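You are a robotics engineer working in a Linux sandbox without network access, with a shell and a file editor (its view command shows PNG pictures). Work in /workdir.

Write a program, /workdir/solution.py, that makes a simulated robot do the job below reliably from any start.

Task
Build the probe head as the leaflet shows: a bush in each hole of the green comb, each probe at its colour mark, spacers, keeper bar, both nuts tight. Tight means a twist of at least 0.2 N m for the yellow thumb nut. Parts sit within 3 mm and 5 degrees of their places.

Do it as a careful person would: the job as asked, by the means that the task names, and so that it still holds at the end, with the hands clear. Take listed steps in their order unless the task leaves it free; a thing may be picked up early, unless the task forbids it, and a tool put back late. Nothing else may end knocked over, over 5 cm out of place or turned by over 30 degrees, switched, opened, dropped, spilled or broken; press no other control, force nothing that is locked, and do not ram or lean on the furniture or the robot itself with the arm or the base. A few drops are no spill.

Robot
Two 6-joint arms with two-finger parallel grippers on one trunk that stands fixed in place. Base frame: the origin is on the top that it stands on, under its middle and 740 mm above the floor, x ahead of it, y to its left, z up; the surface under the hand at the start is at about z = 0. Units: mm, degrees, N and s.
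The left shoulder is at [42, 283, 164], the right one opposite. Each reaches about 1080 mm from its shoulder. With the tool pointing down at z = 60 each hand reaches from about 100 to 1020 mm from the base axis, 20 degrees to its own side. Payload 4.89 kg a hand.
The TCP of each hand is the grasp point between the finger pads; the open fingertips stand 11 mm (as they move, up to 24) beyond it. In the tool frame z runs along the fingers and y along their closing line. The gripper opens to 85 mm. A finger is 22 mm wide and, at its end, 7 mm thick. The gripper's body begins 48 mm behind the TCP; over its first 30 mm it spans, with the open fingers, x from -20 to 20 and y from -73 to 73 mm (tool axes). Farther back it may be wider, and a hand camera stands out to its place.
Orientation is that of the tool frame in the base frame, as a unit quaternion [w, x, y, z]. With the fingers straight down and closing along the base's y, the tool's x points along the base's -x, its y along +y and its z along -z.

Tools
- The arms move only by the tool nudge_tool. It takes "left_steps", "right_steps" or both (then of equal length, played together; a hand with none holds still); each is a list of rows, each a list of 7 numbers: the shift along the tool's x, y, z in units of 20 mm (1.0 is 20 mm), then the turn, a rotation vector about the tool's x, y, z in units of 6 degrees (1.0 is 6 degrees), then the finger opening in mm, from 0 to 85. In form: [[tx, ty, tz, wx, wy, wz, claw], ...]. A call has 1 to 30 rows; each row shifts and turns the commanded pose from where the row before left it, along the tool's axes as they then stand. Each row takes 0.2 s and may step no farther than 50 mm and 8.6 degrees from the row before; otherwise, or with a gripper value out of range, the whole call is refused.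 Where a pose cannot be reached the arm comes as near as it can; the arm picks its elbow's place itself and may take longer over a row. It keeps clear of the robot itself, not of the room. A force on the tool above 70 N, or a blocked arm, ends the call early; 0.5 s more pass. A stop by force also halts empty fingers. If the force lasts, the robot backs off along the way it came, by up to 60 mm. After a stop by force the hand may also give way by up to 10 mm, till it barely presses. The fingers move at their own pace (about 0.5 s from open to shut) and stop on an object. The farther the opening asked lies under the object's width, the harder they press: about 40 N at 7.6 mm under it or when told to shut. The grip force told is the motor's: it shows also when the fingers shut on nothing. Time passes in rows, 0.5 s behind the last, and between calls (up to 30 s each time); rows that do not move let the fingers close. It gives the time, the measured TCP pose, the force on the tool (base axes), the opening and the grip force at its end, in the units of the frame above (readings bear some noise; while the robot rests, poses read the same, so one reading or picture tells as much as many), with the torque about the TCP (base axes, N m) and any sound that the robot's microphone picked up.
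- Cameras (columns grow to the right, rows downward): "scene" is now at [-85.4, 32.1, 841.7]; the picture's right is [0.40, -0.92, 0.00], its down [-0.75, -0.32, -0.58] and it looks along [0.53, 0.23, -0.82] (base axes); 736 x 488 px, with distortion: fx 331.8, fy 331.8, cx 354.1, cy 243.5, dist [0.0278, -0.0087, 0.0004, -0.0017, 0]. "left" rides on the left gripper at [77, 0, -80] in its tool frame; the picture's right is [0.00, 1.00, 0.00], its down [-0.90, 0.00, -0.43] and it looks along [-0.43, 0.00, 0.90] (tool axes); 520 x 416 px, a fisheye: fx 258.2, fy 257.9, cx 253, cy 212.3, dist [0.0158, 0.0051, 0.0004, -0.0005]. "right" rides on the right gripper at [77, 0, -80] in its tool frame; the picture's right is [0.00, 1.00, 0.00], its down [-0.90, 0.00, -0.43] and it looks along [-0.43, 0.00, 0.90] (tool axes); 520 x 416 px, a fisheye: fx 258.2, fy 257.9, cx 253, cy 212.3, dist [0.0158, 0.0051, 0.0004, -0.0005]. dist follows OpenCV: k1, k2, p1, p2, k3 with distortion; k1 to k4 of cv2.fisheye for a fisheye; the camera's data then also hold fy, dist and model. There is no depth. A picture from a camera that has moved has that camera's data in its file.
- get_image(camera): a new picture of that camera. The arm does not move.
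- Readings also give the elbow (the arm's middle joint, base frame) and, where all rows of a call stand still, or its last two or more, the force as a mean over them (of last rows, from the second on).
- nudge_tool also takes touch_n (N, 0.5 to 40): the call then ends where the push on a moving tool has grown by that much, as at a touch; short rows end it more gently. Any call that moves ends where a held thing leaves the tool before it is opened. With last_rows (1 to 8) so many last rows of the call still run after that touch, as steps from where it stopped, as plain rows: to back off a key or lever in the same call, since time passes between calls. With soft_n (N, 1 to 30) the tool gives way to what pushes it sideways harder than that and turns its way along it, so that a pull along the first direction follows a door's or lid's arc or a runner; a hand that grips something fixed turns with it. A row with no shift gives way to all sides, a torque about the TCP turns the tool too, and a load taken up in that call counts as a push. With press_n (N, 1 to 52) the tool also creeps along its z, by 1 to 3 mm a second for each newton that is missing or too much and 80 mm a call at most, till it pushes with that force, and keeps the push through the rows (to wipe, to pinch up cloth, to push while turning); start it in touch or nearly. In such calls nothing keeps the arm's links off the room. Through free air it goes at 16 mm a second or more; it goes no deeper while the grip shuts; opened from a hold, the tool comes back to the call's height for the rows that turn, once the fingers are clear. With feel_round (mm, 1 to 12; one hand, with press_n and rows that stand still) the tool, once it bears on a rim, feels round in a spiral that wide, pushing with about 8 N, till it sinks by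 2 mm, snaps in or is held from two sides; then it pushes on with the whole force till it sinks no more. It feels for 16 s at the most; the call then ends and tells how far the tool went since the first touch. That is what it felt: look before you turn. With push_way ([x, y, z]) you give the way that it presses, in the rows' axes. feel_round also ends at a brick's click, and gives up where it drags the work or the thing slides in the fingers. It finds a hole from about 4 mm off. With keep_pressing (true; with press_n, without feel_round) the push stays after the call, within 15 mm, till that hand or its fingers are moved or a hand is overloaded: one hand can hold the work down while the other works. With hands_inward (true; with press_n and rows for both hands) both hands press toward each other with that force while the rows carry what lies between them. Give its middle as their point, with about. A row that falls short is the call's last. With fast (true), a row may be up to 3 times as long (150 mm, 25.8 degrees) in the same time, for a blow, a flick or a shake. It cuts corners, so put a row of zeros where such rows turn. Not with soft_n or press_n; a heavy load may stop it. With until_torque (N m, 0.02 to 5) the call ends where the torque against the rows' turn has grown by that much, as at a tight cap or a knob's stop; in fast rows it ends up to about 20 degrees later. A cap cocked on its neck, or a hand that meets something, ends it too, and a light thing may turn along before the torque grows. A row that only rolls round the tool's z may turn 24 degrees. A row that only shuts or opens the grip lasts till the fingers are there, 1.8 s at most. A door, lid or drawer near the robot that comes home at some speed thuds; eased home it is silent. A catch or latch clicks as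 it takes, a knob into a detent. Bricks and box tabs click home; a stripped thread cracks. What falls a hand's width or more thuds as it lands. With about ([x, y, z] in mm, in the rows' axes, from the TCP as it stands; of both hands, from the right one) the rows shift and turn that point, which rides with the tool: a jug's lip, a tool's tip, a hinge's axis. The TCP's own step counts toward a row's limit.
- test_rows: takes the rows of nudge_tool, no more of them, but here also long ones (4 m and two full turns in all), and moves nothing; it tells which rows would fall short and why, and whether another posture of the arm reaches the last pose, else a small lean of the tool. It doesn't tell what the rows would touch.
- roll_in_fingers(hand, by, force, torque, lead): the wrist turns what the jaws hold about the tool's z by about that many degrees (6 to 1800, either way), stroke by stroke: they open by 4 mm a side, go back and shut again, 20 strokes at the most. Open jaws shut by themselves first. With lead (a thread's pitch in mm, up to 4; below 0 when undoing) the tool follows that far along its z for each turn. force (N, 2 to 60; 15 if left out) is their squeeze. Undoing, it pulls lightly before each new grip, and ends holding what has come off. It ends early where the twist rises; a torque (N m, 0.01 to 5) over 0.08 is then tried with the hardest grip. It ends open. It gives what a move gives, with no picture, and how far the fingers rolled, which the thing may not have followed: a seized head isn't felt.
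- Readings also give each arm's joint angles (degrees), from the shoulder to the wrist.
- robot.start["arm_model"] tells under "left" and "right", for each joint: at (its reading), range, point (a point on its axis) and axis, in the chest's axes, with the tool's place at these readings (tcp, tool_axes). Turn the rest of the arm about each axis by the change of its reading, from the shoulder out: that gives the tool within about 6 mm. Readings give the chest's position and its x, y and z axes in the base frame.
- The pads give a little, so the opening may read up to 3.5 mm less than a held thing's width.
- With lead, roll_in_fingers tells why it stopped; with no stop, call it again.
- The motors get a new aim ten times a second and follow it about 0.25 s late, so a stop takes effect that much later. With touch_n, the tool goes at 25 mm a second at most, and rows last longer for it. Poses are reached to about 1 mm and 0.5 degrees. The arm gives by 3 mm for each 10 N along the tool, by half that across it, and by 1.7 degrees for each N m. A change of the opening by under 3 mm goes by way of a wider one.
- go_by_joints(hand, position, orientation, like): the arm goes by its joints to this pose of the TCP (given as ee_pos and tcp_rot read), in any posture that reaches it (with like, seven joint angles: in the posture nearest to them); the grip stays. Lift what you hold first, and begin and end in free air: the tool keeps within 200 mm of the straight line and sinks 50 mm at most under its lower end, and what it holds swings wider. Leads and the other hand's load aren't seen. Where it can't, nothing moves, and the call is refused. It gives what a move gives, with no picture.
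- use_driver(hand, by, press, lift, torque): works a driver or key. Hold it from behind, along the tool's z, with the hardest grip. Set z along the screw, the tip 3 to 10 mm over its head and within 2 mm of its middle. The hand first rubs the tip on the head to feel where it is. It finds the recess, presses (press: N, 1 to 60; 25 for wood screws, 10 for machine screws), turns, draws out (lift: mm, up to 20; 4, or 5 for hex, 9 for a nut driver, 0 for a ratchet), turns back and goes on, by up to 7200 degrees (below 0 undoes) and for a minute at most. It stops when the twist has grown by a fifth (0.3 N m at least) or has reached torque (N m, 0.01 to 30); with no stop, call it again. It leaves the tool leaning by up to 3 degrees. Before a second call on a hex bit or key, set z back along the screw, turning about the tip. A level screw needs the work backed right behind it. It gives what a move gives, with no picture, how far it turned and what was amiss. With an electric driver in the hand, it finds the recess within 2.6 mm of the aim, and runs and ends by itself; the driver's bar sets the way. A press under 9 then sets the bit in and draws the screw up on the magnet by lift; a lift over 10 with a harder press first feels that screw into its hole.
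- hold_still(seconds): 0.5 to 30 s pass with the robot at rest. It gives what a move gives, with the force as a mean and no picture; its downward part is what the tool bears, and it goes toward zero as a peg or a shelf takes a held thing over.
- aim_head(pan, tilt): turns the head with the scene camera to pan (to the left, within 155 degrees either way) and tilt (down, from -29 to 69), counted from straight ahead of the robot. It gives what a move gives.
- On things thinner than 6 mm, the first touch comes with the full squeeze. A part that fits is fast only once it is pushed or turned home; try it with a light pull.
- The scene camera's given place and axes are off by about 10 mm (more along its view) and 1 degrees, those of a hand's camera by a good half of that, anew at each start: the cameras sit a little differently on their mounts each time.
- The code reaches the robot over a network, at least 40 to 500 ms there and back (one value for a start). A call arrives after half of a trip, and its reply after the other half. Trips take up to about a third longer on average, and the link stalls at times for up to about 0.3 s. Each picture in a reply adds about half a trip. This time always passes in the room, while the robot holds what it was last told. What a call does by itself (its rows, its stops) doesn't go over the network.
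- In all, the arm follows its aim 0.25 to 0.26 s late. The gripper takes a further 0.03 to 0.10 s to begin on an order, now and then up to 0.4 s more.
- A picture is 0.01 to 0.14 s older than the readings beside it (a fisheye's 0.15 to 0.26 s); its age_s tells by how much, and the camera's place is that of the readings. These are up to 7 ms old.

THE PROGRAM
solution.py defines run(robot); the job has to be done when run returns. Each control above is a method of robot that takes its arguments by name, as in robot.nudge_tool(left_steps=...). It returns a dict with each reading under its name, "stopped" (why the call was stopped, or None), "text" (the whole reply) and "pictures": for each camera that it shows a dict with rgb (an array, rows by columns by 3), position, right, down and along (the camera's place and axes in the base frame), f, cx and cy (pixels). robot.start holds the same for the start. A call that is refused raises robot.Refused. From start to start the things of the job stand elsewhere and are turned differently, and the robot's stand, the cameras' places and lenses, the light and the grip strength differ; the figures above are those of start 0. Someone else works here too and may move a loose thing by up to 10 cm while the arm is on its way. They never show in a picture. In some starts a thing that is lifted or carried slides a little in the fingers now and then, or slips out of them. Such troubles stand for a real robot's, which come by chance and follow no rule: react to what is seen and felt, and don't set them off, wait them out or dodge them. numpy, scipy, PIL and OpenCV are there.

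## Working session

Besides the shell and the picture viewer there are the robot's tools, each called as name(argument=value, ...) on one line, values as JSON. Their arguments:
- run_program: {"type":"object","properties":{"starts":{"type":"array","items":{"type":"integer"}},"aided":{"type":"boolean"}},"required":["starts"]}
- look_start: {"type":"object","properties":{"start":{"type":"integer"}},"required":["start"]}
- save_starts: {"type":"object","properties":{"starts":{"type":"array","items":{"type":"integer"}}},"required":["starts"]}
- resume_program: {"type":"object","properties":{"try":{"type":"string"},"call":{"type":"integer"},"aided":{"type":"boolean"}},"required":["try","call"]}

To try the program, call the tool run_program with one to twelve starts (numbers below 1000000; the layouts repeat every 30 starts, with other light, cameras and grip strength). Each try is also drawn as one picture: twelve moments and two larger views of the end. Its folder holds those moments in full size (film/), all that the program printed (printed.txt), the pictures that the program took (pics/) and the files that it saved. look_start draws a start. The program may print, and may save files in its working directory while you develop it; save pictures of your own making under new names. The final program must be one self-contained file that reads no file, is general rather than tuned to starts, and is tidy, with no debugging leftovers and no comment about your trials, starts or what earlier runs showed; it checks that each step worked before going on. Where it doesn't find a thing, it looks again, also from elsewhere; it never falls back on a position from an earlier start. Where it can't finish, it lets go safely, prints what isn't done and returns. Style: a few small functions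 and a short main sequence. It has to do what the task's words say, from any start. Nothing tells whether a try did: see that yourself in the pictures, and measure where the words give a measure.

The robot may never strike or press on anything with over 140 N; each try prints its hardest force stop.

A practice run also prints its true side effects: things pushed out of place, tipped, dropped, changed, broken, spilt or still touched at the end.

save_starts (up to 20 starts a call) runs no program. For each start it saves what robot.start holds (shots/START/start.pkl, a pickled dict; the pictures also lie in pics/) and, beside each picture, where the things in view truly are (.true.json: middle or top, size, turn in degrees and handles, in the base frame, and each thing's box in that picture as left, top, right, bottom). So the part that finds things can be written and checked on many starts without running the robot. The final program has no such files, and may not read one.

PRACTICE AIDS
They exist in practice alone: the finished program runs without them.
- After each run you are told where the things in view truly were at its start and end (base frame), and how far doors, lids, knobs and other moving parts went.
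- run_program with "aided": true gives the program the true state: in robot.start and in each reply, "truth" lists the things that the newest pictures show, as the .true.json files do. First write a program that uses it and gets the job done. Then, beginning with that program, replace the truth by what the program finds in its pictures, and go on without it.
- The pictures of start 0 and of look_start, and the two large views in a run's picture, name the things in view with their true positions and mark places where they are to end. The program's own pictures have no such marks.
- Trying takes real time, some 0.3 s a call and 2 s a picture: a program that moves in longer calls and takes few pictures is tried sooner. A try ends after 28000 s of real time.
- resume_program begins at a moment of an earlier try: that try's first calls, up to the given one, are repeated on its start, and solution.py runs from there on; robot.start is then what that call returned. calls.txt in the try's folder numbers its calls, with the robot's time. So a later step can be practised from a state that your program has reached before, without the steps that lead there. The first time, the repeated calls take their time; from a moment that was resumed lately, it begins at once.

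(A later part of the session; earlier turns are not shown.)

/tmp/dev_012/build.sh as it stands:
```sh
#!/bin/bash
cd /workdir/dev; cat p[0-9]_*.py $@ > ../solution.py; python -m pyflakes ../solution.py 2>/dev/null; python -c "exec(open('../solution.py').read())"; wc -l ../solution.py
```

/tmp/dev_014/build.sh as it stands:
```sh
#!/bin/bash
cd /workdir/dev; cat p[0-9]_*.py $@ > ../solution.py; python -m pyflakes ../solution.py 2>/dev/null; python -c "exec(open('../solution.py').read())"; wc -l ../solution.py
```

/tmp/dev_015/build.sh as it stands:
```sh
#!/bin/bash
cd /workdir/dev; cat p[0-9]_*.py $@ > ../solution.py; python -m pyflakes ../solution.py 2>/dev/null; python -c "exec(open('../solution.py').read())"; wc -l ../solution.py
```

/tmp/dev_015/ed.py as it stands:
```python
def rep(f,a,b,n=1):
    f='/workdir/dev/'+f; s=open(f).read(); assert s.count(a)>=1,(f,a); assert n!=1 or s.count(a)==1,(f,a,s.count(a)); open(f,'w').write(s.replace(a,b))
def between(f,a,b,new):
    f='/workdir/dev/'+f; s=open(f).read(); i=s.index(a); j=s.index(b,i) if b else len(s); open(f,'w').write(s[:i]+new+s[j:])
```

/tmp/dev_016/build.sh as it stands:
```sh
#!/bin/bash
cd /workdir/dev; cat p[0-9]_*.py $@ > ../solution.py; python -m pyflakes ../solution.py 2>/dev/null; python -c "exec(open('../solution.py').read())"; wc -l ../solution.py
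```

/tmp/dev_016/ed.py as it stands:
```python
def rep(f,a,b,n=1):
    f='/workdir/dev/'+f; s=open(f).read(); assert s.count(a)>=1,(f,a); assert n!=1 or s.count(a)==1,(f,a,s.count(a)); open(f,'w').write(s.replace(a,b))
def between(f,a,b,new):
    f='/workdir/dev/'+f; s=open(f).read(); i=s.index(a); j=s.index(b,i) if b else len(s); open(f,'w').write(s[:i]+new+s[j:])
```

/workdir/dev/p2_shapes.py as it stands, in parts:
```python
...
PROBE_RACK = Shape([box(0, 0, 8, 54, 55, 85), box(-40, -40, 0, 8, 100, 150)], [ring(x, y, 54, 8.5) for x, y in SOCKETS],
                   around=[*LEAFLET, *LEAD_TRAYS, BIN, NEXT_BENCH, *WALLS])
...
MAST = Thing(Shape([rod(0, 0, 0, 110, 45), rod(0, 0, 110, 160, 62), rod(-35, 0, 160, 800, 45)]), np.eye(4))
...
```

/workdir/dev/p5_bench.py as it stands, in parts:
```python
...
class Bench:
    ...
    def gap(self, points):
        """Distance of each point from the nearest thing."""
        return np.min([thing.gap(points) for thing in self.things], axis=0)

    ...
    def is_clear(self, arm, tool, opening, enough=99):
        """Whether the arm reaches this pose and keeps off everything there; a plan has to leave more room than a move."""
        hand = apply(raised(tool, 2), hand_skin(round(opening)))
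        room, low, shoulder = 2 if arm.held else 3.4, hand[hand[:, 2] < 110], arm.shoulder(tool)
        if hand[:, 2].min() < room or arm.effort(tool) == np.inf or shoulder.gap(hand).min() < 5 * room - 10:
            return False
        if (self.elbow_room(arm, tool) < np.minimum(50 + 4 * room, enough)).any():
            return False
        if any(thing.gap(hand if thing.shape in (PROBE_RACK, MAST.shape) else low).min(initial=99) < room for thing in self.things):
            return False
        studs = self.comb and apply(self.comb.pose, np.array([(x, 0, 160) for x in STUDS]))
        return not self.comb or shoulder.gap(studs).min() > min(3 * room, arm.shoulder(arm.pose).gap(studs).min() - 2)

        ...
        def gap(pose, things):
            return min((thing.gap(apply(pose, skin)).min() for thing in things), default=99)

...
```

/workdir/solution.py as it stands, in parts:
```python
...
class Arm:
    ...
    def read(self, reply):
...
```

```bash
cd /workdir; export OMP_NUM_THREADS=1; (timeout 500 python /tmp/t38.py 0 > /tmp/o0 2>&1 & timeout 500 python /tmp/t36.py 5 > /tmp/o1 2>&1; wait); tail -25 /tmp/o0 | cut -c1-170; tail -8 /tmp/o1 | cut -c1-200; dev/build.sh; python - <<'E'
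import ast,re
s=open('/workdir/solution.py').read(); t=ast.parse(s)
fs=[(n.end_lineno-n.lineno+1,n.name) for n in ast.walk(t) if isinstance(n,ast.FunctionDef)]
print(len(fs),sorted(fs,reverse=True)[:16])
print([(i+1,len(l)) for i,l in enumerate(s.split('\n')) if len(l)>130])
names=set(re.findall(r'def (\w+)',s))|set(re.findall(r'^([A-Z_]+)\b',s,re.M))
print([n for n in names if len(re.findall(r'\b'+n+r'\b',s))<2])
E
```

```text
start39 nu0(150,-20,10 t0) right ('[150. -20.  30.] yaw 61 p 0 l 0', 'seat', '[147. 115. 118.] yaw 44 p -0 l 0') 0.1s
start39 nu0(280,-266,9 t0) left ('[ 281. -270.   31.] yaw -79 p -10 l 0', 'rest 1', '[ 171. -203.   32.] yaw -75 p -10 l 0') 1.4s
start39 nu0(280,-266,9 t0) right ('[ 281. -260.   32.] yaw 86 p -30 l 0', 'rest 1', '[173. -35.  32.] yaw 60 p -30 l 0') 1.4s
start41 ke0(289,549,22 t1) left ('[289. 549.  44.] yaw 88 p 0 l 0', 'seat', '[271. 146. 106.] yaw -12 p -0 l -0') 0.2s
start41 ke0(289,549,22 t1) right ('[289. 545.  47.] yaw -92 p -30 l 0', 'seat', '[276. 145. 108.] yaw -12 p -30 l -0') 0.4s
start41 nu0(275,-219,18 t0) left ('[ 275. -219.   39.] yaw -63 p 0 l 0', 'seat', '[147. 172. 118.] yaw -12 p -0 l 0') 0.2s
start41 nu0(275,-219,18 t0) right ('[ 275. -219.   39.] yaw 27 p 0 l 0', 'seat', '[147. 172. 118.] yaw -12 p -0 l 0') 0.2s
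start41 nu0(268,-266,10 t0) left ('[ 268. -266.   31.] yaw -105 p 0 l 0', 'seat', '[398. 121. 118.] yaw -12 p -0 l 0') 0.2s
start41 nu0(268,-266,10 t0) right ('[ 268. -266.   31.] yaw -105 p 0 l 0', 'seat', '[398. 121. 118.] yaw -12 p -0 l 0') 0.6s
start41 nu0(169,36,9 t0) left ('[170.  36.  30.] yaw -52 p 0 l 0', 'seat', '[397. 121. 118.] yaw -12 p -0 l 0') 0.2s
start41 nu0(169,36,9 t0) right ('[170.  36.  30.] yaw 53 p 0 l 0', 'seat', '[397. 121. 118.] yaw -12 p -0 l 0') 0.3s
start47 ke0(298,555,22 t2) left ('[298. 555.  44.] yaw 90 p 0 l 0', 'seat', '[264. 179. 106.] yaw 10 p -0 l 0') 0.2s
start47 ke0(298,555,22 t2) right ('[298. 551.  46.] yaw -90 p -30 l 0', 'seat', '[268. 180. 108.] yaw 10 p -30 l 0') 0.3s
start47 nu0(265,-186,18 t0) left ('[ 265. -186.   39.] yaw -61 p 0 l 0', 'seat', '[390. 200. 118.] yaw 9 p 0 l 0') 0.2s
start47 nu0(265,-186,18 t0) right ('[ 265. -186.   39.] yaw 29 p 0 l 0', 'seat', '[390. 200. 118.] yaw 9 p 0 l 0') 0.2s
start47 nu0(242,-124,13 t91) left ('[ 244. -125.   32.] yaw -8 p -10 l 0', 'rest 0', '[ 170. -120.   32.] yaw -60 p -12 l 0') 0.2s
start47 nu0(242,-124,13 t91) right ('[ 234. -123.   33.] yaw -8 p 30 l 0', 'rest 1', '[187. -10.  18.] yaw 30 p -62 l 0') 0.7s
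start47 nu0(170,-20,10 t0) left ('[170. -20.  30.] yaw -65 p 0 l 0', 'seat', '[137. 158. 118.] yaw 9 p 0 l 0') 0.2s
start47 nu0(170,-20,10 t0) right ('[170. -20.  30.] yaw 55 p 0 l 0', 'seat', '[137. 158. 118.] yaw 9 p 0 l 0') 0.2s
start69 ke0(298,556,22 t2) left ('[298. 556.  44.] yaw 90 p 0 l 0', 'seat', '[238. 203. 106.] yaw 43 p -0 l 0') 0.1s
start69 ke0(298,556,22 t2) right ('[298. 552.  47.] yaw -90 p -30 l 0', 'seat', '[241. 206. 108.] yaw 43 p -30 l 0') 0.3s
start69 ke0(252,334,9 t3) left None 12.0s
start69 ke0(252,334,9 t3) right ('[219. 321.  31.] yaw 22 p 0 l 0', 'seat', '[212. 179. 106.] yaw 43 p -0 l -0') 0.2s
start69 ke0(252,333,11 t32) left None 14.0s
start69 ke0(252,333,11 t32) right ('[219. 322.  29.] yaw 22 p -2 l 0', 'rest 1', '[259.  82.  21.] yaw 30 p -2 l 0') 1.4s
1728 0
1502 ../solution.py
170 [(27, 'add'), (23, 'survey'), (21, 'pick'), (19, 'overview'), (18, 'use'), (18, 'tight_grasps'), (18, 'find_parts'), (18, 'carrying_grasp'), (18, 'carry_comb'), (17, 'comb_places'), (17, 'calibrate'), (16, 'placings'), (16, 'inspect'), (16, 'find'), (16, 'aim'), (15, 'path')]
[(931, 132)]
['run']
```

```bash
cd /workdir; cat > /tmp/e3.py <<'E'
exec(open('/workdir/dev/ed.py').read())
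rep('p5_bench.py','''        if any(thing.gap(hand if thing.shape in (PROBE_RACK, MAST.shape) else low).min(initial=99) < room for thing in self.things):
            return False
''','''        for thing in self.things:
            if thing.gap(hand if thing.shape in (PROBE_RACK, MAST.shape) else low).min(initial=99) < room:
                return False
''')
E
python /tmp/e3.py; dev/build.sh tail.py; rm -rf /tmp/dev_017; cp -r dev /tmp/dev_017; df -h /workdir | tail -1
```

```text
1591 ../solution.py
/dev/vda        252G   11G   71G  13% /
```

run_program(starts=[66,71,20,21,22,23,24,25,26,27,28,29], aided=false)

```text
start 66: the program ran to its end; ended at 1463 s after 879 calls; force stops 0; side effects: none; picture: runs/017_start66/film.png
truly, at the start (base frame, mm): green probe comb middle [135.0, 131.0, 49.0], turned -9.0 degrees; insulating bush middle [268.0, 475.0, 29.0], turned -90.0 degrees; red contact probe middle [268.0, -105.0, 50.0], turned -90.0 degrees; insulating bush middle [268.0, 415.0, 29.0], turned -90.0 degrees; black contact probe middle [328.0, -105.0, 50.0], turned -90.0 degrees; insulating bush middle [268.0, 355.0, 29.0], turned -90.0 degrees; red contact probe middle [268.0, -165.0, 50.0], turned -90.0 degrees; insulating bush middle [374.0, 512.0, 19.0], turned 85.0 degrees; black contact probe middle [328.0, -165.0, 50.0], turned -90.0 degrees; insulating bush middle [368.0, 372.0, 19.0], turned 76.0 degrees; red contact probe middle [268.0, -225.0, 50.0], turned -90.0 degrees; insulating bush middle [387.0, 325.0, 19.0], turned 105.0 degrees; black contact probe middle [328.0, -225.0, 50.0], turned -90.0 degrees; keeper bar middle [198.0, 455.0, 22.0], turned -90.0 degrees; steel spacer middle [93.0, -93.0, 12.0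], turned -145.0 degrees; steel spacer middle [188.0, -193.0, 20.0], turned 15.0 degrees
truly, at the end (base frame, mm): green probe comb middle [225.0, 132.0, 49.0], turned -10.0 degrees; red contact probe middle [137.0, 148.0, 62.0], turned -129.0 degrees; black contact probe middle [313.0, 117.0, 62.0], turned -131.0 degrees; red contact probe middle [277.0, 122.0, 62.0], turned -120.0 degrees; black contact probe middle [242.0, 129.0, 62.0], turned -121.0 degrees; insulating bush middle [313.0, 117.0, 47.0], turned 60.0 degrees; red contact probe middle [206.0, 135.0, 62.0], turned -121.0 degrees; black contact probe middle [172.0, 142.0, 62.0], turned -110.0 degrees; keeper bar middle [225.0, 132.0, 84.0], turned 170.0 degrees; steel spacer middle [350.0, 111.0, 68.0], turned 121.0 degrees; steel spacer middle [98.0, 153.0, 68.0], turned -31.0 degrees; yellow thumb nut middle [98.0, 154.0, 96.0], turned -51.0 degrees; yellow thumb nut middle [351.0, 111.0, 96.0], turned 146.0 degrees; teal t-shirt middle [253.0, -594.0, 45.0], its own corners (two of the hem, then the upper outer ends) [[257.0, -691.0, 8.0], [235.0, -583.0, 6.0], [392.0, -673.0, 16.0], [186.0, -661.0, 5.0]], the middle of its top edge [297.0, -491.0, 9.0], 12% lying open; laundry bin middle [281.0, -589.0, 45.0], turned 0.0 degrees; probe head leaflet middle [498.0, -105.0, 133.0], turned -91.0 degrees
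n, or is held from two sides; the commanded pose is now the measured one
   #872 1364s ['screw_down'] roll_ z 123.3 [-0.1  0.2 -0.5] fingers rolled: 990.0 | strokes: 7
   #873 1433s ['screw_down'] roll_ z 120.7 [-0.1 -0.4  0.8] fingers rolled: 1080.0 | strokes: 7
   #874 1456s ['screw_down'] roll_ z 120.2 [ 0.1  0.5 -0.6] fingers rolled: 110.0 | strokes: 3 | stopped: the twist at the wrist rose to the torque asked for
#874 1456s screw_down ('[351.  110.6 120.2] yaw 21 p -0.6 l 0.1', [-128, 128]) 
#877 1458s inspect nut [351.4 110.5  87.4] t0 s0.72 
The probe head is built.
#879 1463s cpu 202
.........................................................................................................................................................................................................................................................................................................................................................................................................................................................................................................................................................................................................................................................................................................................................................................................................................................................................................................................................................................................................................................................................................................................................................................................................................................................................................................................................................................................................................................................................................................................................................................................................................................................................................................................................................................................................................................................................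...................................................................................................

start 71: the program ran to its end; ended at 1272 s after 635 calls; force stops 0; side effects: none; picture: runs/017_start71/film.png
truly, at the start (base frame, mm): green probe comb middle [261.0, 188.0, 49.0], turned -12.0 degrees; insulating bush middle [361.0, 568.0, 29.0], turned -92.0 degrees; red contact probe middle [368.0, -5.0, 50.0], turned -90.0 degrees; insulating bush middle [359.0, 508.0, 29.0], turned -92.0 degrees; black contact probe middle [428.0, -5.0, 50.0], turned -90.0 degrees; insulating bush middle [344.0, 413.0, 28.0], turned -87.0 degrees; red contact probe middle [368.0, -65.0, 50.0], turned -90.0 degrees; insulating bush middle [421.0, 566.0, 29.0], turned -92.0 degrees; black contact probe middle [428.0, -65.0, 50.0], turned -90.0 degrees; insulating bush middle [419.0, 506.0, 29.0], turned -92.0 degrees; red contact probe middle [368.0, -125.0, 50.0], turned -90.0 degrees; insulating bush middle [409.0, 372.0, 10.0], turned 175.0 degrees; black contact probe middle [428.0, -125.0, 50.0], turned -90.0 degrees; keeper bar middle [291.0, 550.0, 22.0], turned -92.0 degrees; steel spacer middle [175.0, -20.0, 12.0], turned 15.0 degrees; steel spacer middle [330.0, -103.0, 20.0], turned 70.0 degrees
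truly, at the end (base frame, mm): green probe comb middle [270.0, 145.0, 49.0], turned -12.0 degrees; insulating bush middle [287.0, 142.0, 47.0], turned -151.0 degrees; red contact probe middle [182.0, 165.0, 62.0], turned -144.0 degrees; black contact probe middle [288.0, 141.0, 62.0], turned -146.0 degrees; insulating bush middle [323.0, 133.0, 47.0], turned -171.0 degrees; red contact probe middle [323.0, 133.0, 62.0], turned -130.0 degrees; black contact probe middle [358.0, 126.0, 62.0], turned -130.0 degrees; red contact probe middle [252.0, 149.0, 62.0], turned -129.0 degrees; insulating bush middle [358.0, 126.0, 47.0], turned -168.0 degrees; black contact probe middle [217.0, 156.0, 62.0], turned -128.0 degrees; keeper bar middle [269.0, 146.0, 84.0], turned 168.0 degrees; steel spacer middle [395.0, 119.0, 68.0], turned -171.0 degrees; yellow thumb nut middle [144.0, 172.0, 96.0], turned 112.0 degrees; yellow thumb nut middle [395.0, 118.0, 96.0], turned 156.0 degrees; teal t-shirt middle [330.0, -478.0, 48.0], its own corners (two of the hem, then the upper outer ends) [[339.0, -572.0, 7.0], [312.0, -468.0, 6.0], [460.0, -559.0, 16.0], [271.0, -547.0, 5.0]], the middle of its top edge [363.0, -368.0, 9.0], 12% lying open; laundry bin middle [353.0, -470.0, 45.0], turned 0.0 degrees
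n, or is held from two sides; the commanded pose is now the measured one
   #628 1171s ['screw_down'] roll_ z 121.2 [-1.   0.9 -0.4] fingers rolled: 990.0 | strokes: 7
   #629 1230s ['screw_down'] roll_ z 119.0 [-0.4 -0.4  1. ] fingers rolled: 900.0 | strokes: 6
   #630 1264s ['screw_down'] roll_ z 117.2 [ 0.   0.1 -0.1] fingers rolled: 299.0 | strokes: 4 | stopped: the twist at the wrist rose to the torque asked for
#630 1264s screw_down ('[393.9 118.3 117.2] yaw -1 p -0.6 l -0.2', [-128, 128]) 
#633 1267s inspect nut [394.4 118.   87.4] t0 s0.66 
The probe head is built.
#635 1272s cpu 114
.........................................................................................................................................................................................................................................................................................................................................................................................................................................................................................................................................................................................................................................................................................................................................................................................................................................................................................................................................................................................................................................................................................................................................................................................................................................................................................................................................................................................................................................................................................................................................................................................................................................................................................................................................................................................................................................................................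...................................................................................................

start 20: the program ran to its end; ended at 1232 s after 648 calls; force stops 0; side effects: none; picture: runs/017_start20/film.png
truly, at the start (base frame, mm): green probe comb middle [316.0, 167.0, 49.0], turned 5.0 degrees; insulating bush middle [384.0, 509.0, 29.0], turned 41.0 degrees; red contact probe middle [368.0, -105.0, 50.0], turned -90.0 degrees; insulating bush middle [368.0, 415.0, 29.0], turned -90.0 degrees; black contact probe middle [428.0, -105.0, 50.0], turned -90.0 degrees; insulating bush middle [368.0, 355.0, 29.0], turned -90.0 degrees; red contact probe middle [368.0, -165.0, 50.0], turned -90.0 degrees; insulating bush middle [466.0, 478.0, 19.0], turned -177.0 degrees; black contact probe middle [428.0, -165.0, 50.0], turned -90.0 degrees; insulating bush middle [428.0, 415.0, 29.0], turned -90.0 degrees; red contact probe middle [368.0, -225.0, 50.0], turned -90.0 degrees; insulating bush middle [475.0, 366.0, 19.0], turned -147.0 degrees; black contact probe middle [428.0, -225.0, 50.0], turned -90.0 degrees; keeper bar middle [298.0, 455.0, 22.0], turned -90.0 degrees; steel spacer middle [197.0, -135.0, 12.0], turned 159.0 degrees; steel spacer middle [319.0, -191.0, 20.0], turned 80.0 degrees
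truly, at the end (base frame, mm): green probe comb middle [316.0, 166.0, 49.0], turned 5.0 degrees; keeper bar middle [317.0, 165.0, 84.0], turned -175.0 degrees; steel spacer middle [443.0, 176.0, 68.0], turned 119.0 degrees; yellow thumb nut middle [443.0, 176.0, 96.0], turned -153.0 degrees; yellow thumb nut middle [188.0, 155.0, 96.0], turned -113.0 degrees; teal t-shirt middle [331.0, -578.0, 48.0], its own corners (two of the hem, then the upper outer ends) [[339.0, -672.0, 7.0], [312.0, -567.0, 6.0], [460.0, -658.0, 16.0], [271.0, -647.0, 5.0]], the middle of its top edge [363.0, -468.0, 9.0], 12% lying open; laundry bin middle [353.0, -570.0, 45.0], turned 0.0 degrees; probe kit board middle [358.0, -205.0, 27.0], turned -90.0 degrees; probe head leaflet middle [590.0, -115.0, 133.0], turned -88.0 degrees
in, or is held from two sides; the commanded pose is now the measured one
   #641 1132s ['screw_down'] roll_ z 123.6 [-0.2 -0.9  0. ] fingers rolled: 1010.0 | strokes: 7
   #642 1202s ['screw_down'] roll_ z 121.2 [-0.6 -0.4  0. ] fingers rolled: 1080.0 | strokes: 7
   #643 1224s ['screw_down'] roll_ z 121.2 [ 0.7 -0.3 -0.1] fingers rolled: 86.0 | strokes: 3 | stopped: the twist at the wrist rose to the torque asked for
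#643 1224s screw_down ('[443.6 176.1 121.1] yaw 34 p -0.2 l 0.1', [-128, 128]) 
#646 1227s inspect nut [444.7 176.6  87.5] t0 s0.70 
The probe head is built.
#648 1232s cpu 91
............................................................................................................................................................................................................................................................................................................................................................................................................................................................................................................................................................................................................................................................................................................................................................................................................................................................................................................................................................................................................................................................................................................................................................................................................................................................................................................................................................................................................................................................................................................................................................................................................................................................................................................................................................................................................................................................................................................................................................................

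start 21: the program ran to its end; ended at 1322 s after 587 calls; force stops 0; side effects: none; picture: runs/017_start21/film.png
truly, at the start (base frame, mm): green probe comb middle [208.0, 149.0, 49.0], turned 29.0 degrees; insulating bush middle [368.0, 475.0, 29.0], turned -90.0 degrees; red contact probe middle [368.0, -105.0, 50.0], turned -90.0 degrees; insulating bush middle [368.0, 415.0, 29.0], turned -90.0 degrees; black contact probe middle [428.0, -105.0, 50.0], turned -90.0 degrees; insulating bush middle [389.0, 306.0, 27.0], turned 157.0 degrees; red contact probe middle [368.0, -165.0, 50.0], turned -90.0 degrees; insulating bush middle [471.0, 514.0, 19.0], turned -116.0 degrees; black contact probe middle [428.0, -165.0, 50.0], turned -90.0 degrees; insulating bush middle [475.0, 400.0, 19.0], turned -117.0 degrees; red contact probe middle [368.0, -225.0, 50.0], turned -90.0 degrees; insulating bush middle [487.0, 285.0, 19.0], turned 146.0 degrees; black contact probe middle [428.0, -225.0, 50.0], turned -90.0 degrees; keeper bar middle [298.0, 455.0, 22.0], turned -90.0 degrees; steel spacer middle [188.0, -54.0, 12.0], turned -125.0 degrees; steel spacer middle [196.0, -183.0, 12.0], turned -145.0 degrees
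truly, at the end (base frame, mm): green probe comb middle [208.0, 149.0, 49.0], turned 28.0 degrees; black contact probe middle [288.0, 191.0, 62.0], turned -93.0 degrees; red contact probe middle [129.0, 107.0, 62.0], turned -79.0 degrees; black contact probe middle [224.0, 158.0, 62.0], turned -78.0 degrees; red contact probe middle [192.0, 141.0, 62.0], turned -80.0 degrees; keeper bar middle [209.0, 149.0, 84.0], turned -152.0 degrees; steel spacer middle [321.0, 209.0, 68.0], turned -143.0 degrees; yellow thumb nut middle [95.0, 89.0, 96.0], turned 104.0 degrees; yellow thumb nut middle [321.0, 209.0, 96.0], turned -23.0 degrees; teal t-shirt middle [330.0, -578.0, 48.0], its own corners (two of the hem, then the upper outer ends) [[339.0, -672.0, 7.0], [312.0, -568.0, 6.0], [460.0, -659.0, 16.0], [271.0, -647.0, 5.0]], the middle of its top edge [363.0, -468.0, 9.0], 12% lying open; laundry bin middle [353.0, -570.0, 45.0], turned 0.0 degrees; probe kit board middle [358.0, -205.0, 27.0], turned -90.0 degrees; probe head leaflet middle [591.0, -118.0, 133.0], turned -91.0 degrees
in, or is held from two sides; the commanded pose is now the measured one
   #580 1217s ['screw_down'] roll_ z 121.5 [-0.4  0.2 -0.1] fingers rolled: 1020.0 | strokes: 7
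   #581 1277s ['screw_down'] roll_ z 118.9 [-0.2  0.2  0.3] fingers rolled: 900.0 | strokes: 6
   #582 1311s ['screw_down'] roll_ z 118.4 [ 0.4 -0.2 -0.1] fingers rolled: 273.0 | strokes: 4 | stopped: the twist at the wrist rose to the torque asked for
#582 1311s screw_down ('[320.8 209.2 118.1] yaw 43 p 0.1 l -0.7', [-128, 128]) 
#585 1314s inspect nut [321.8 209.8  87.4] t0 s0.70 
The probe head is built.
#587 1322s cpu 94
............................................................................................................................................................................................................................................................................................................................................................................................................................................................................................................................................................................................................................................................................................................................................................................................................................................................................................................................................................................................................................................................................................................................................................................................................................................................................................................................................................................................................................................................................................................................................................................................................................................................................................................................................................................................................................................................................................................................................................................

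start 22: the program ran to its end; ended at 1447 s after 695 calls; force stops 0; side effects: none; picture: runs/017_start22/film.png
truly, at the start (base frame, mm): green probe comb middle [285.0, 237.0, 49.0], turned 100.0 degrees; insulating bush middle [368.0, 575.0, 29.0], turned -90.0 degrees; red contact probe middle [368.0, -5.0, 50.0], turned -90.0 degrees; insulating bush middle [368.0, 515.0, 29.0], turned -90.0 degrees; black contact probe middle [428.0, -5.0, 50.0], turned -90.0 degrees; insulating bush middle [398.0, 380.0, 19.0], turned 167.0 degrees; red contact probe middle [368.0, -65.0, 50.0], turned -90.0 degrees; insulating bush middle [478.0, 593.0, 10.0], turned -51.0 degrees; black contact probe middle [428.0, -65.0, 50.0], turned -90.0 degrees; insulating bush middle [484.0, 478.0, 19.0], turned 50.0 degrees; red contact probe middle [368.0, -125.0, 50.0], turned -90.0 degrees; insulating bush middle [472.0, 407.0, 19.0], turned -171.0 degrees; black contact probe middle [428.0, -125.0, 50.0], turned -90.0 degrees; keeper bar middle [298.0, 555.0, 22.0], turned -90.0 degrees; steel spacer middle [267.0, -25.0, 20.0], turned -164.0 degrees; steel spacer middle [205.0, -73.0, 12.0], turned 105.0 degrees
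truly, at the end (base frame, mm): green probe comb middle [284.0, 218.0, 49.0], turned 60.0 degrees; red contact probe middle [311.0, 265.0, 62.0], turned -74.0 degrees; black contact probe middle [328.0, 296.0, 62.0], turned -72.0 degrees; red contact probe middle [274.0, 203.0, 62.0], turned -62.0 degrees; black contact probe middle [256.0, 171.0, 62.0], turned -62.0 degrees; red contact probe middle [239.0, 141.0, 62.0], turned -62.0 degrees; black contact probe middle [292.0, 233.0, 62.0], turned -60.0 degrees; keeper bar middle [284.0, 219.0, 84.0], turned -120.0 degrees; steel spacer middle [220.0, 107.0, 68.0], turned 111.0 degrees; yellow thumb nut middle [348.0, 329.0, 96.0], turned -87.0 degrees; yellow thumb nut middle [220.0, 107.0, 96.0], turned 30.0 degrees; teal t-shirt middle [330.0, -478.0, 48.0], its own corners (two of the hem, then the upper outer ends) [[339.0, -572.0, 7.0], [312.0, -468.0, 6.0], [460.0, -559.0, 16.0], [271.0, -547.0, 5.0]], the middle of its top edge [363.0, -368.0, 9.0], 12% lying open; laundry bin middle [353.0, -470.0, 45.0], turned 0.0 degrees; probe kit board middle [358.0, -105.0, 27.0], turned -90.0 degrees
n, or is held from two sides; the commanded pose is now the measured one
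   #688 1344s ['screw_down'] roll_ z 124.7 [ 0.8 -1.5 -0.6] fingers rolled: 1050.0 | strokes: 7
   #689 1404s ['screw_down'] roll_ z 122.8 [-0.2  0.   1.1] fingers rolled: 900.0 | strokes: 6
   #690 1437s ['screw_down'] roll_ z 122.8 [-0.3  0.2 -0.3] fingers rolled: 248.0 | strokes: 4 | stopped: the twist at the wrist rose to the torque asked for
#690 1437s screw_down ('[347.3 329.2 122.5] yaw 71 p 0.8 l -0.9', [-128, 128]) 
#693 1440s inspect nut [347.9 330.7  87.6] t0 s0.62 
The probe head is built.
#695 1447s cpu 145
..................................................................................................................................................................................................................................................................................................................................................................................................................................................................................................................................................................................................................................................................................................................................................................................................................................................................................................................................................................................................................................................................................................................................................................................................................................................................................................................................................................................................................................................................................................................................................................................................................................................................................................................................................................................................................................................................................................................................................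..........................

start 23: the program ran to its end; ended at 1583 s after 730 calls; force stops 0; side effects: none; picture: runs/017_start23/film.png
truly, at the start (base frame, mm): green probe comb middle [259.0, 244.0, 49.0], turned -27.0 degrees; insulating bush middle [371.0, 618.0, 27.0], turned 98.0 degrees; red contact probe middle [368.0, -5.0, 50.0], turned -90.0 degrees; insulating bush middle [366.0, 519.0, 29.0], turned -88.0 degrees; black contact probe middle [428.0, -5.0, 50.0], turned -90.0 degrees; insulating bush middle [367.0, 413.0, 27.0], turned -4.0 degrees; red contact probe middle [368.0, -65.0, 50.0], turned -90.0 degrees; insulating bush middle [424.0, 618.0, 27.0], turned 58.0 degrees; black contact probe middle [428.0, -65.0, 50.0], turned -90.0 degrees; insulating bush middle [461.0, 490.0, 29.0], turned -177.0 degrees; red contact probe middle [368.0, -125.0, 50.0], turned -90.0 degrees; insulating bush middle [410.0, 392.0, 19.0], turned 151.0 degrees; black contact probe middle [428.0, -125.0, 50.0], turned -90.0 degrees; keeper bar middle [295.0, 557.0, 22.0], turned -88.0 degrees; steel spacer middle [238.0, 21.0, 8.0], turned 80.0 degrees; steel spacer middle [281.0, -52.0, 20.0], turned -6.0 degrees
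truly, at the end (base frame, mm): green probe comb middle [301.0, 152.0, 49.0], turned -17.0 degrees; insulating bush middle [354.0, 137.0, 47.0], turned 10.0 degrees; black contact probe middle [387.0, 126.0, 62.0], turned -169.0 degrees; red contact probe middle [215.0, 178.0, 62.0], turned -136.0 degrees; insulating bush middle [387.0, 126.0, 47.0], turned -32.0 degrees; black contact probe middle [249.0, 168.0, 62.0], turned -139.0 degrees; red contact probe middle [284.0, 157.0, 62.0], turned -136.0 degrees; keeper bar middle [301.0, 151.0, 84.0], turned 163.0 degrees; steel spacer middle [424.0, 116.0, 68.0], turned -136.0 degrees; yellow thumb nut middle [178.0, 189.0, 96.0], turned 180.0 degrees; yellow thumb nut middle [424.0, 115.0, 96.0], turned -88.0 degrees; teal t-shirt middle [330.0, -478.0, 48.0], its own corners (two of the hem, then the upper outer ends) [[339.0, -572.0, 7.0], [312.0, -468.0, 6.0], [460.0, -559.0, 16.0], [271.0, -547.0, 5.0]], the middle of its top edge [363.0, -368.0, 9.0], 12% lying open; laundry bin middle [353.0, -470.0, 45.0], turned 0.0 degrees; probe kit board middle [358.0, -105.0, 27.0], turned -90.0 degrees
w_down'] roll_ z 115.8 [-0.5  0.6  0.8] fingers rolled: 90.0 | strokes: 2
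#719 1551s screw_down ('[423.3 115.5 116. ] yaw -86 p -0.7 l 1.1', [-128]) 
#722 1554s inspect nut [424.1 115.   88.1] t0 s0.71 
#722 1554s screw_again (128, np.float64(0.14983485250188266))
   #726 1575s ['screw_down'] roll_ z 117.5 [ 0.4 -0.3  0.4] fingers rolled: 11.0 | strokes: 2 | stopped: the twist at the wrist rose to the torque asked for
#726 1575s screw_down ('[425.9 116.5 117.7] yaw 25 p 0.1 l -0.1', [-128, 128]) 
#728 1577s inspect nut [424.7 115.2  86.8] t0 s0.71 
The probe head is built.
#730 1583s cpu 144
...................................................................................................................................................................................................................................................................................................................................................................................................................................................................................................................................................................................................................................................................................................................................................................................................................................................................................................................................................................................................................................................................................................................................................................................................................................................................................................................................................................................................................................................................................................................................................................................................................................................................................................................................................................................................................................................................................................................................................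.........................

start 24: the program ran to its end; ended at 2216 s after 892 calls; force stops 0; side effects: none; picture: runs/017_start24/film.png
truly, at the start (base frame, mm): green probe comb middle [322.0, 165.0, 49.0], turned 151.0 degrees; insulating bush middle [340.0, 512.0, 27.0], turned -92.0 degrees; red contact probe middle [368.0, -105.0, 50.0], turned -90.0 degrees; insulating bush middle [368.0, 415.0, 29.0], turned -90.0 degrees; black contact probe middle [428.0, -105.0, 50.0], turned -90.0 degrees; insulating bush middle [361.0, 307.0, 27.0], turned -78.0 degrees; red contact probe middle [368.0, -165.0, 50.0], turned -90.0 degrees; insulating bush middle [462.0, 474.0, 28.0], turned 125.0 degrees; black contact probe middle [428.0, -165.0, 50.0], turned -90.0 degrees; insulating bush middle [482.0, 418.0, 19.0], turned 21.0 degrees; red contact probe middle [368.0, -225.0, 50.0], turned -90.0 degrees; insulating bush middle [446.0, 314.0, 27.0], turned 112.0 degrees; black contact probe middle [428.0, -225.0, 50.0], turned -90.0 degrees; keeper bar middle [298.0, 455.0, 22.0], turned -90.0 degrees; steel spacer middle [265.0, -125.0, 20.0], turned -62.0 degrees; steel spacer middle [249.0, -184.0, 12.0], turned 153.0 degrees
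truly, at the end (base frame, mm): green probe comb middle [322.0, 165.0, 49.0], turned 151.0 degrees; insulating bush middle [244.0, 208.0, 47.0], turned -95.0 degrees; red contact probe middle [368.0, -105.0, 50.0], turned -90.0 degrees; insulating bush middle [400.0, 121.0, 47.0], turned -96.0 degrees; black contact probe middle [428.0, -105.0, 50.0], turned -90.0 degrees; insulating bush middle [306.0, 174.0, 47.0], turned 174.0 degrees; red contact probe middle [368.0, -165.0, 50.0], turned -90.0 degrees; insulating bush middle [275.0, 191.0, 47.0], turned 114.0 degrees; black contact probe middle [428.0, -165.0, 50.0], turned -90.0 degrees; insulating bush middle [370.0, 139.0, 47.0], turned -34.0 degrees; red contact probe middle [368.0, -225.0, 50.0], turned -90.0 degrees; insulating bush middle [337.0, 156.0, 47.0], turned 146.0 degrees; black contact probe middle [428.0, -225.0, 50.0], turned -90.0 degrees; keeper bar middle [298.0, 455.0, 22.0], turned -90.0 degrees; steel spacer middle [265.0, -125.0, 20.0], turned -62.0 degrees; steel spacer middle [249.0, -184.0, 12.0], turned 153.0 degrees

#844 2079s survey  (23 cpu)
Trying again: the left arm cannot get out of the way.
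#851 2114s inspect None 
#860 2126s survey  (22 cpu)
Trying again: the left arm cannot get out of the way.
#867 2159s inspect None 
#876 2173s survey  (20 cpu)
Trying again: the left arm cannot get out of the way.
#883 2202s inspect None 
#892 2216s survey  (22 cpu)
Trying again: the left arm cannot get out of the way.
Not done: the red probe could not be fitted. Still to be fitted: red probe, red probe, red probe, black probe, black probe, black probe, spacer, spacer, keeper bar, nut, nut.
#892 2216s cpu 1681
............................................................................................................................................................................................................................................................................................................................................................................................................................................................................................................................................................................................................................................................................................................................................................................................................................................................................................................................................................................................................................................................................................................................................................................................................................................................................................................................................................................................................................................................................................................................................................................................................................................................................................................................................................................................................................................................................................................................................................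................

start 25: the program ran to its end; ended at 1191 s after 674 calls; force stops 0; side effects: none; picture: runs/017_start25/film.png
truly, at the start (base frame, mm): green probe comb middle [290.0, 160.0, 49.0], turned -170.0 degrees; insulating bush middle [368.0, 575.0, 29.0], turned -90.0 degrees; red contact probe middle [368.0, -5.0, 50.0], turned -90.0 degrees; insulating bush middle [386.0, 421.0, 28.0], turned -61.0 degrees; black contact probe middle [428.0, -5.0, 50.0], turned -90.0 degrees; insulating bush middle [395.0, 352.0, 19.0], turned -100.0 degrees; red contact probe middle [368.0, -65.0, 50.0], turned -90.0 degrees; insulating bush middle [470.0, 572.0, 19.0], turned 162.0 degrees; black contact probe middle [428.0, -65.0, 50.0], turned -90.0 degrees; insulating bush middle [428.0, 515.0, 29.0], turned -90.0 degrees; red contact probe middle [368.0, -125.0, 50.0], turned -90.0 degrees; insulating bush middle [478.0, 316.0, 10.0], turned 124.0 degrees; black contact probe middle [428.0, -125.0, 50.0], turned -90.0 degrees; keeper bar middle [298.0, 555.0, 22.0], turned -90.0 degrees; steel spacer middle [233.0, -59.0, 12.0], turned 129.0 degrees; steel spacer middle [325.0, -76.0, 20.0], turned 59.0 degrees
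truly, at the end (base frame, mm): green probe comb middle [290.0, 160.0, 49.0], turned -170.0 degrees; insulating bush middle [344.0, 169.0, 47.0], turned -126.0 degrees; red contact probe middle [379.0, 176.0, 62.0], turned -118.0 degrees; insulating bush middle [272.0, 156.0, 47.0], turned -102.0 degrees; black contact probe middle [272.0, 156.0, 62.0], turned -122.0 degrees; insulating bush middle [308.0, 162.0, 47.0], turned -103.0 degrees; red contact probe middle [238.0, 152.0, 62.0], turned -43.0 degrees; insulating bush middle [238.0, 151.0, 47.0], turned 168.0 degrees; black contact probe middle [344.0, 169.0, 62.0], turned -102.0 degrees; insulating bush middle [379.0, 176.0, 47.0], turned -113.0 degrees; red contact probe middle [307.0, 162.0, 62.0], turned -91.0 degrees; insulating bush middle [202.0, 144.0, 47.0], turned 153.0 degrees; black contact probe middle [489.0, -117.0, 30.0], turned -131.0 degrees; keeper bar middle [298.0, 555.0, 22.0], turned -90.0 degrees; steel spacer middle [233.0, -59.0, 12.0], turned 129.0 degrees; steel spacer middle [325.0, -76.0, 20.0], turned 59.0 degrees
 [ 0.5  0.3 69.9] r [-0.1  0.3  0. ] s0.40 
#455 746s look_at_held held [ 0.5  0.  69.6] r [-0.6  0.3  0. ] s0.35 
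#456 748s aim ('[273.2 155.6 140.2] yaw 10 p 0.5 l 0.6', '[289.8 160.2   0. ] t0 s0.61') 
#461 756s inspect black probe [272.8 156.7  21. ] t0 s0.52 
#461 756s add =========== black probe 90
#495 792s survey  (27 cpu)
#532 864s survey  (30 cpu)
#567 937s survey  (29 cpu)
#600 1008s survey  (31 cpu)
#635 1080s survey  (28 cpu)
#671 1156s survey  (29 cpu)
Not done: no black probe is in sight. Still to be fitted: black probe, spacer, spacer, keeper bar, nut, nut.
#674 1191s cpu 278
............................................................................................................................................................................................................................................................................................................................................................................................................................................................................................................................................................................................................................................................................................................................................................................................................................................................................................................................................................................................................................................................................................................................................................................................................................................................................................................................................................................................................................................................................................................................................................................................................................................................................................................................................................................................................................................................................................................................................................................

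start 26: the program ran to its end; ended at 1148 s after 567 calls; force stops 0; side effects: none; picture: runs/017_start26/film.png
truly, at the start (base frame, mm): green probe comb middle [314.0, 225.0, 49.0], turned 159.0 degrees; insulating bush middle [368.0, 575.0, 29.0], turned -90.0 degrees; red contact probe middle [368.0, -5.0, 50.0], turned -90.0 degrees; insulating bush middle [368.0, 515.0, 29.0], turned -90.0 degrees; black contact probe middle [428.0, -5.0, 50.0], turned -90.0 degrees; insulating bush middle [362.0, 406.0, 27.0], turned -178.0 degrees; red contact probe middle [368.0, -65.0, 50.0], turned -90.0 degrees; insulating bush middle [483.0, 562.0, 19.0], turned 2.0 degrees; black contact probe middle [428.0, -65.0, 50.0], turned -90.0 degrees; insulating bush middle [490.0, 512.0, 19.0], turned -158.0 degrees; red contact probe middle [368.0, -125.0, 50.0], turned -90.0 degrees; insulating bush middle [396.0, 365.0, 19.0], turned 75.0 degrees; black contact probe middle [428.0, -125.0, 50.0], turned -90.0 degrees; keeper bar middle [298.0, 555.0, 22.0], turned -90.0 degrees; steel spacer middle [338.0, 37.0, 20.0], turned 156.0 degrees; steel spacer middle [238.0, -35.0, 12.0], turned 21.0 degrees
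truly, at the end (base frame, mm): green probe comb middle [314.0, 220.0, 49.0], turned -162.0 degrees; red contact probe middle [263.0, 202.0, 62.0], turned -116.0 degrees; black contact probe middle [230.0, 191.0, 62.0], turned -102.0 degrees; red contact probe middle [400.0, 248.0, 62.0], turned -93.0 degrees; black contact probe middle [366.0, 237.0, 62.0], turned -107.0 degrees; red contact probe middle [332.0, 225.0, 62.0], turned -98.0 degrees; black contact probe middle [298.0, 214.0, 62.0], turned -97.0 degrees; keeper bar middle [315.0, 221.0, 84.0], turned -162.0 degrees; yellow thumb nut middle [193.0, 180.0, 96.0], turned -16.0 degrees; yellow thumb nut middle [436.0, 260.0, 96.0], turned 149.0 degrees; teal t-shirt middle [330.0, -478.0, 48.0], its own corners (two of the hem, then the upper outer ends) [[339.0, -572.0, 7.0], [312.0, -468.0, 6.0], [460.0, -559.0, 16.0], [271.0, -547.0, 5.0]], the middle of its top edge [363.0, -368.0, 9.0], 12% lying open; laundry bin middle [353.0, -470.0, 45.0], turned 0.0 degrees; probe kit board middle [358.0, -105.0, 27.0], turned -90.0 degrees
again, or is held from two sides; the commanded pose is now the measured one
   #560 1046s ['screw_down'] roll_ z 123.5 [ 0.7  0.2 -0.5] fingers rolled: 1000.0 | strokes: 7
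   #561 1116s ['screw_down'] roll_ z 119.4 [ 0.4 -0.3  1.5] fingers rolled: 1080.0 | strokes: 7
   #562 1139s ['screw_down'] roll_ z 119.3 [0.7 0.  0.4] fingers rolled: 101.0 | strokes: 3 | stopped: the twist at the wrist rose to the torque asked for
#562 1139s screw_down ('[192.8 180.3 119.5] yaw 53 p 0.8 l 0.4', [-128, 128]) 
#565 1142s inspect nut [193.  180.4  86.2] t0 s0.68 
The probe head is built.
#567 1148s cpu 97
............................................................................................................................................................................................................................................................................................................................................................................................................................................................................................................................................................................................................................................................................................................................................................................................................................................................................................................................................................................................................................................................................................................................................................................................................................................................................................................................................................................................................................................................................................................................................................................................................................................................................................................................................................................................................................................................................................................................................................................

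start 27: the program ran to its end; ended at 1189 s after 541 calls; force stops 0; side effects: none; picture: runs/017_start27/film.png
truly, at the start (base frame, mm): green probe comb middle [266.0, 160.0, 49.0], turned -5.0 degrees; insulating bush middle [334.0, 551.0, 28.0], turned -42.0 degrees; red contact probe middle [368.0, -105.0, 50.0], turned -90.0 degrees; insulating bush middle [361.0, 458.0, 29.0], turned -86.0 degrees; black contact probe middle [428.0, -105.0, 50.0], turned -90.0 degrees; insulating bush middle [340.0, 284.0, 19.0], turned -120.0 degrees; red contact probe middle [368.0, -165.0, 50.0], turned -90.0 degrees; insulating bush middle [434.0, 558.0, 28.0], turned 33.0 degrees; black contact probe middle [428.0, -165.0, 50.0], turned -90.0 degrees; insulating bush middle [459.0, 485.0, 19.0], turned -152.0 degrees; red contact probe middle [368.0, -225.0, 50.0], turned -90.0 degrees; insulating bush middle [450.0, 281.0, 19.0], turned 45.0 degrees; black contact probe middle [428.0, -225.0, 50.0], turned -90.0 degrees; keeper bar middle [288.0, 493.0, 22.0], turned -86.0 degrees; steel spacer middle [240.0, -33.0, 12.0], turned 172.0 degrees; steel spacer middle [120.0, -174.0, 12.0], turned 142.0 degrees
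truly, at the end (base frame, mm): green probe comb middle [266.0, 159.0, 49.0], turned -5.0 degrees; red contact probe middle [320.0, 154.0, 62.0], turned -115.0 degrees; black contact probe middle [354.0, 151.0, 62.0], turned -117.0 degrees; red contact probe middle [175.0, 167.0, 62.0], turned -118.0 degrees; insulating bush middle [355.0, 151.0, 47.0], turned -22.0 degrees; black contact probe middle [283.0, 158.0, 62.0], turned -120.0 degrees; red contact probe middle [248.0, 161.0, 62.0], turned -106.0 degrees; black contact probe middle [212.0, 163.0, 62.0], turned -107.0 degrees; keeper bar middle [265.0, 159.0, 84.0], turned 175.0 degrees; steel spacer middle [393.0, 147.0, 68.0], turned 122.0 degrees; yellow thumb nut middle [138.0, 171.0, 96.0], turned -60.0 degrees; yellow thumb nut middle [393.0, 147.0, 96.0], turned 107.0 degrees; teal t-shirt middle [330.0, -578.0, 48.0], its own corners (two of the hem, then the upper outer ends) [[339.0, -672.0, 7.0], [312.0, -568.0, 6.0], [460.0, -659.0, 16.0], [271.0, -647.0, 5.0]], the middle of its top edge [363.0, -468.0, 9.0], 12% lying open; laundry bin middle [353.0, -570.0, 45.0], turned 0.0 degrees; probe kit board middle [358.0, -205.0, 27.0], turned -90.0 degrees; probe head leaflet middle [584.0, -111.0, 133.0], turned -87.0 degrees
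, or is held from two sides; the commanded pose is now the measured one
   #534 1088s ['screw_down'] roll_ z 120.4 [-0.4  0.6  0.2] fingers rolled: 1000.0 | strokes: 7
   #535 1159s ['screw_down'] roll_ z 117.0 [ 0.5 -0.4  0. ] fingers rolled: 1080.0 | strokes: 7
   #536 1180s ['screw_down'] roll_ z 117.2 [-0.5  0.4  0.2] fingers rolled: 82.0 | strokes: 3 | stopped: the twist at the wrist rose to the torque asked for
#536 1180s screw_down ('[393.2 147.4 116.6] yaw -95 p -0.2 l -0.4', [-128, 128]) 
#539 1183s inspect nut [392.7 147.4  86.8] t0 s0.66 
The probe head is built.
#541 1189s cpu 66
.........................................................................................................................................................................................................................................................................................................................................................................................................................................................................................................................................................................................................................................................................................................................................................................................................................................................................................................................................................................................................................................................................................................................................................................................................................................................................................................................................................................................................................................................................................................................................................................................................................................................................................................................................................................................................................................................................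...................................................................................................

start 28: the program ran to its end; ended at 747 s after 438 calls; force stops 0; side effects: none; picture: runs/017_start28/film.png
truly, at the start (base frame, mm): green probe comb middle [304.0, 125.0, 49.0], turned 40.0 degrees; insulating bush middle [382.0, 519.0, 27.0], turned 23.0 degrees; red contact probe middle [368.0, -105.0, 50.0], turned -90.0 degrees; insulating bush middle [368.0, 415.0, 29.0], turned -90.0 degrees; black contact probe middle [428.0, -105.0, 50.0], turned -90.0 degrees; insulating bush middle [405.0, 313.0, 27.0], turned 78.0 degrees; red contact probe middle [368.0, -165.0, 50.0], turned -90.0 degrees; insulating bush middle [485.0, 464.0, 14.0], turned 26.0 degrees; black contact probe middle [428.0, -165.0, 50.0], turned -90.0 degrees; insulating bush middle [428.0, 415.0, 29.0], turned -90.0 degrees; red contact probe middle [368.0, -225.0, 50.0], turned -90.0 degrees; insulating bush middle [477.0, 348.0, 19.0], turned 36.0 degrees; black contact probe middle [428.0, -225.0, 50.0], turned -90.0 degrees; keeper bar middle [298.0, 455.0, 22.0], turned -90.0 degrees; steel spacer middle [158.0, -84.0, 12.0], turned 80.0 degrees; steel spacer middle [313.0, -153.0, 20.0], turned 10.0 degrees
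truly, at the end (base frame, mm): green probe comb middle [304.0, 125.0, 49.0], turned 40.0 degrees; insulating bush middle [319.0, 136.0, 47.0], turned -26.0 degrees; red contact probe middle [368.0, -105.0, 50.0], turned -90.0 degrees; insulating bush middle [263.0, 92.0, 47.0], turned -72.0 degrees; black contact probe middle [428.0, -105.0, 50.0], turned -90.0 degrees; insulating bush middle [290.0, 113.0, 47.0], turned -161.0 degrees; red contact probe middle [368.0, -165.0, 50.0], turned -90.0 degrees; insulating bush middle [485.0, 464.0, 14.0], turned 26.0 degrees; black contact probe middle [428.0, -165.0, 50.0], turned -90.0 degrees; insulating bush middle [235.0, 68.0, 47.0], turned -72.0 degrees; red contact probe middle [368.0, -225.0, 50.0], turned -90.0 degrees; insulating bush middle [346.0, 160.0, 47.0], turned 62.0 degrees; black contact probe middle [428.0, -225.0, 50.0], turned -90.0 degrees; keeper bar middle [298.0, 456.0, 22.0], turned -90.0 degrees; steel spacer middle [158.0, -84.0, 12.0], turned 80.0 degrees; steel spacer middle [313.0, -153.0, 20.0], turned 10.0 degrees
is not where it was seen.
#177 251s inspect None 
#189 264s survey  (11 cpu)
#222 309s survey  (38 cpu)
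#265 394s survey nu80(274,-206) nu78(243,-318) sp67(312,-152) bl66(427,-164) re65(367,-164) re64(367,-104) bl63(427,-224) re62(367,-224) sp58(157,-83) bl57(427,-104) (12 cpu)
#298 442s survey  (27 cpu)
#334 511s survey  (39 cpu)
#367 580s survey  (28 cpu)
#403 651s survey  (31 cpu)
#436 722s survey  (24 cpu)
Not done: no bush is in sight. Still to be fitted: bush, red probe, red probe, red probe, black probe, black probe, black probe, spacer, spacer, keeper bar, nut, nut.
#438 747s cpu 246
............................................................................................................................................................................................................................................................................................................................................................................................................................................................................................................................................................................................................................................................................................................................................................................................................................................................................................................................................................................................................................................................................................................................................................................................................................................................................................................................................................................................................................................................................................................................................................................................................................................................................................................................................................................................................................................................................................................................................................................

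start 29: the program ran to its end; ended at 1201 s after 617 calls; force stops 0; side effects: none; picture: runs/017_start29/film.png
truly, at the start (base frame, mm): green probe comb middle [327.0, 242.0, 49.0], turned -141.0 degrees; insulating bush middle [365.0, 583.0, 29.0], turned -89.0 degrees; red contact probe middle [368.0, -5.0, 50.0], turned -90.0 degrees; insulating bush middle [366.0, 523.0, 29.0], turned -89.0 degrees; black contact probe middle [428.0, -5.0, 50.0], turned -90.0 degrees; insulating bush middle [385.0, 421.0, 27.0], turned 74.0 degrees; red contact probe middle [368.0, -65.0, 50.0], turned -90.0 degrees; insulating bush middle [419.0, 639.0, 18.0], turned 10.0 degrees; black contact probe middle [428.0, -65.0, 50.0], turned -90.0 degrees; insulating bush middle [475.0, 493.0, 19.0], turned 135.0 degrees; red contact probe middle [368.0, -125.0, 50.0], turned -90.0 degrees; insulating bush middle [479.0, 400.0, 10.0], turned -98.0 degrees; black contact probe middle [428.0, -125.0, 50.0], turned -90.0 degrees; keeper bar middle [296.0, 562.0, 22.0], turned -89.0 degrees; steel spacer middle [281.0, 40.0, 20.0], turned -84.0 degrees; steel spacer middle [264.0, -39.0, 20.0], turned -83.0 degrees
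truly, at the end (base frame, mm): green probe comb middle [327.0, 242.0, 49.0], turned -141.0 degrees; red contact probe middle [284.0, 208.0, 62.0], turned -95.0 degrees; black contact probe middle [314.0, 230.0, 62.0], turned -78.0 degrees; red contact probe middle [397.0, 299.0, 62.0], turned -80.0 degrees; black contact probe middle [369.0, 277.0, 62.0], turned -80.0 degrees; red contact probe middle [342.0, 254.0, 62.0], turned -79.0 degrees; black contact probe middle [257.0, 186.0, 62.0], turned -77.0 degrees; keeper bar middle [327.0, 242.0, 84.0], turned -141.0 degrees; yellow thumb nut middle [427.0, 322.0, 96.0], turned -148.0 degrees; yellow thumb nut middle [228.0, 161.0, 96.0], turned -147.0 degrees; teal t-shirt middle [330.0, -478.0, 48.0], its own corners (two of the hem, then the upper outer ends) [[339.0, -572.0, 7.0], [312.0, -468.0, 6.0], [460.0, -559.0, 16.0], [271.0, -547.0, 5.0]], the middle of its top edge [363.0, -368.0, 9.0], 12% lying open; laundry bin middle [353.0, -470.0, 45.0], turned 0.0 degrees; probe kit board middle [358.0, -105.0, 27.0], turned -90.0 degrees
again, or is held from two sides; the commanded pose is now the measured one
   #610 1102s ['screw_down'] roll_ z 121.9 [0.3 0.2 0. ] fingers rolled: 1030.0 | strokes: 7
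   #611 1171s ['screw_down'] roll_ z 117.5 [-0.4 -0.1  0.3] fingers rolled: 1080.0 | strokes: 7
   #612 1192s ['screw_down'] roll_ z 117.2 [-0.4  0.4 -0.5] fingers rolled: 64.0 | strokes: 3 | stopped: the twist at the wrist rose to the torque asked for
#612 1192s screw_down ('[227.9 161.2 117.2] yaw 11 p 0.4 l -0.3', [-128, 128]) 
#615 1195s inspect nut [227.7 160.7  87.1] t0 s0.65 
The probe head is built.
#617 1201s cpu 70
............................................................................................................................................................................................................................................................................................................................................................................................................................................................................................................................................................................................................................................................................................................................................................................................................................................................................................................................................................................................................................................................................................................................................................................................................................................................................................................................................................................................................................................................................................................................................................................................................................................................................................................................................................................................................................................................................................................................................................................
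```

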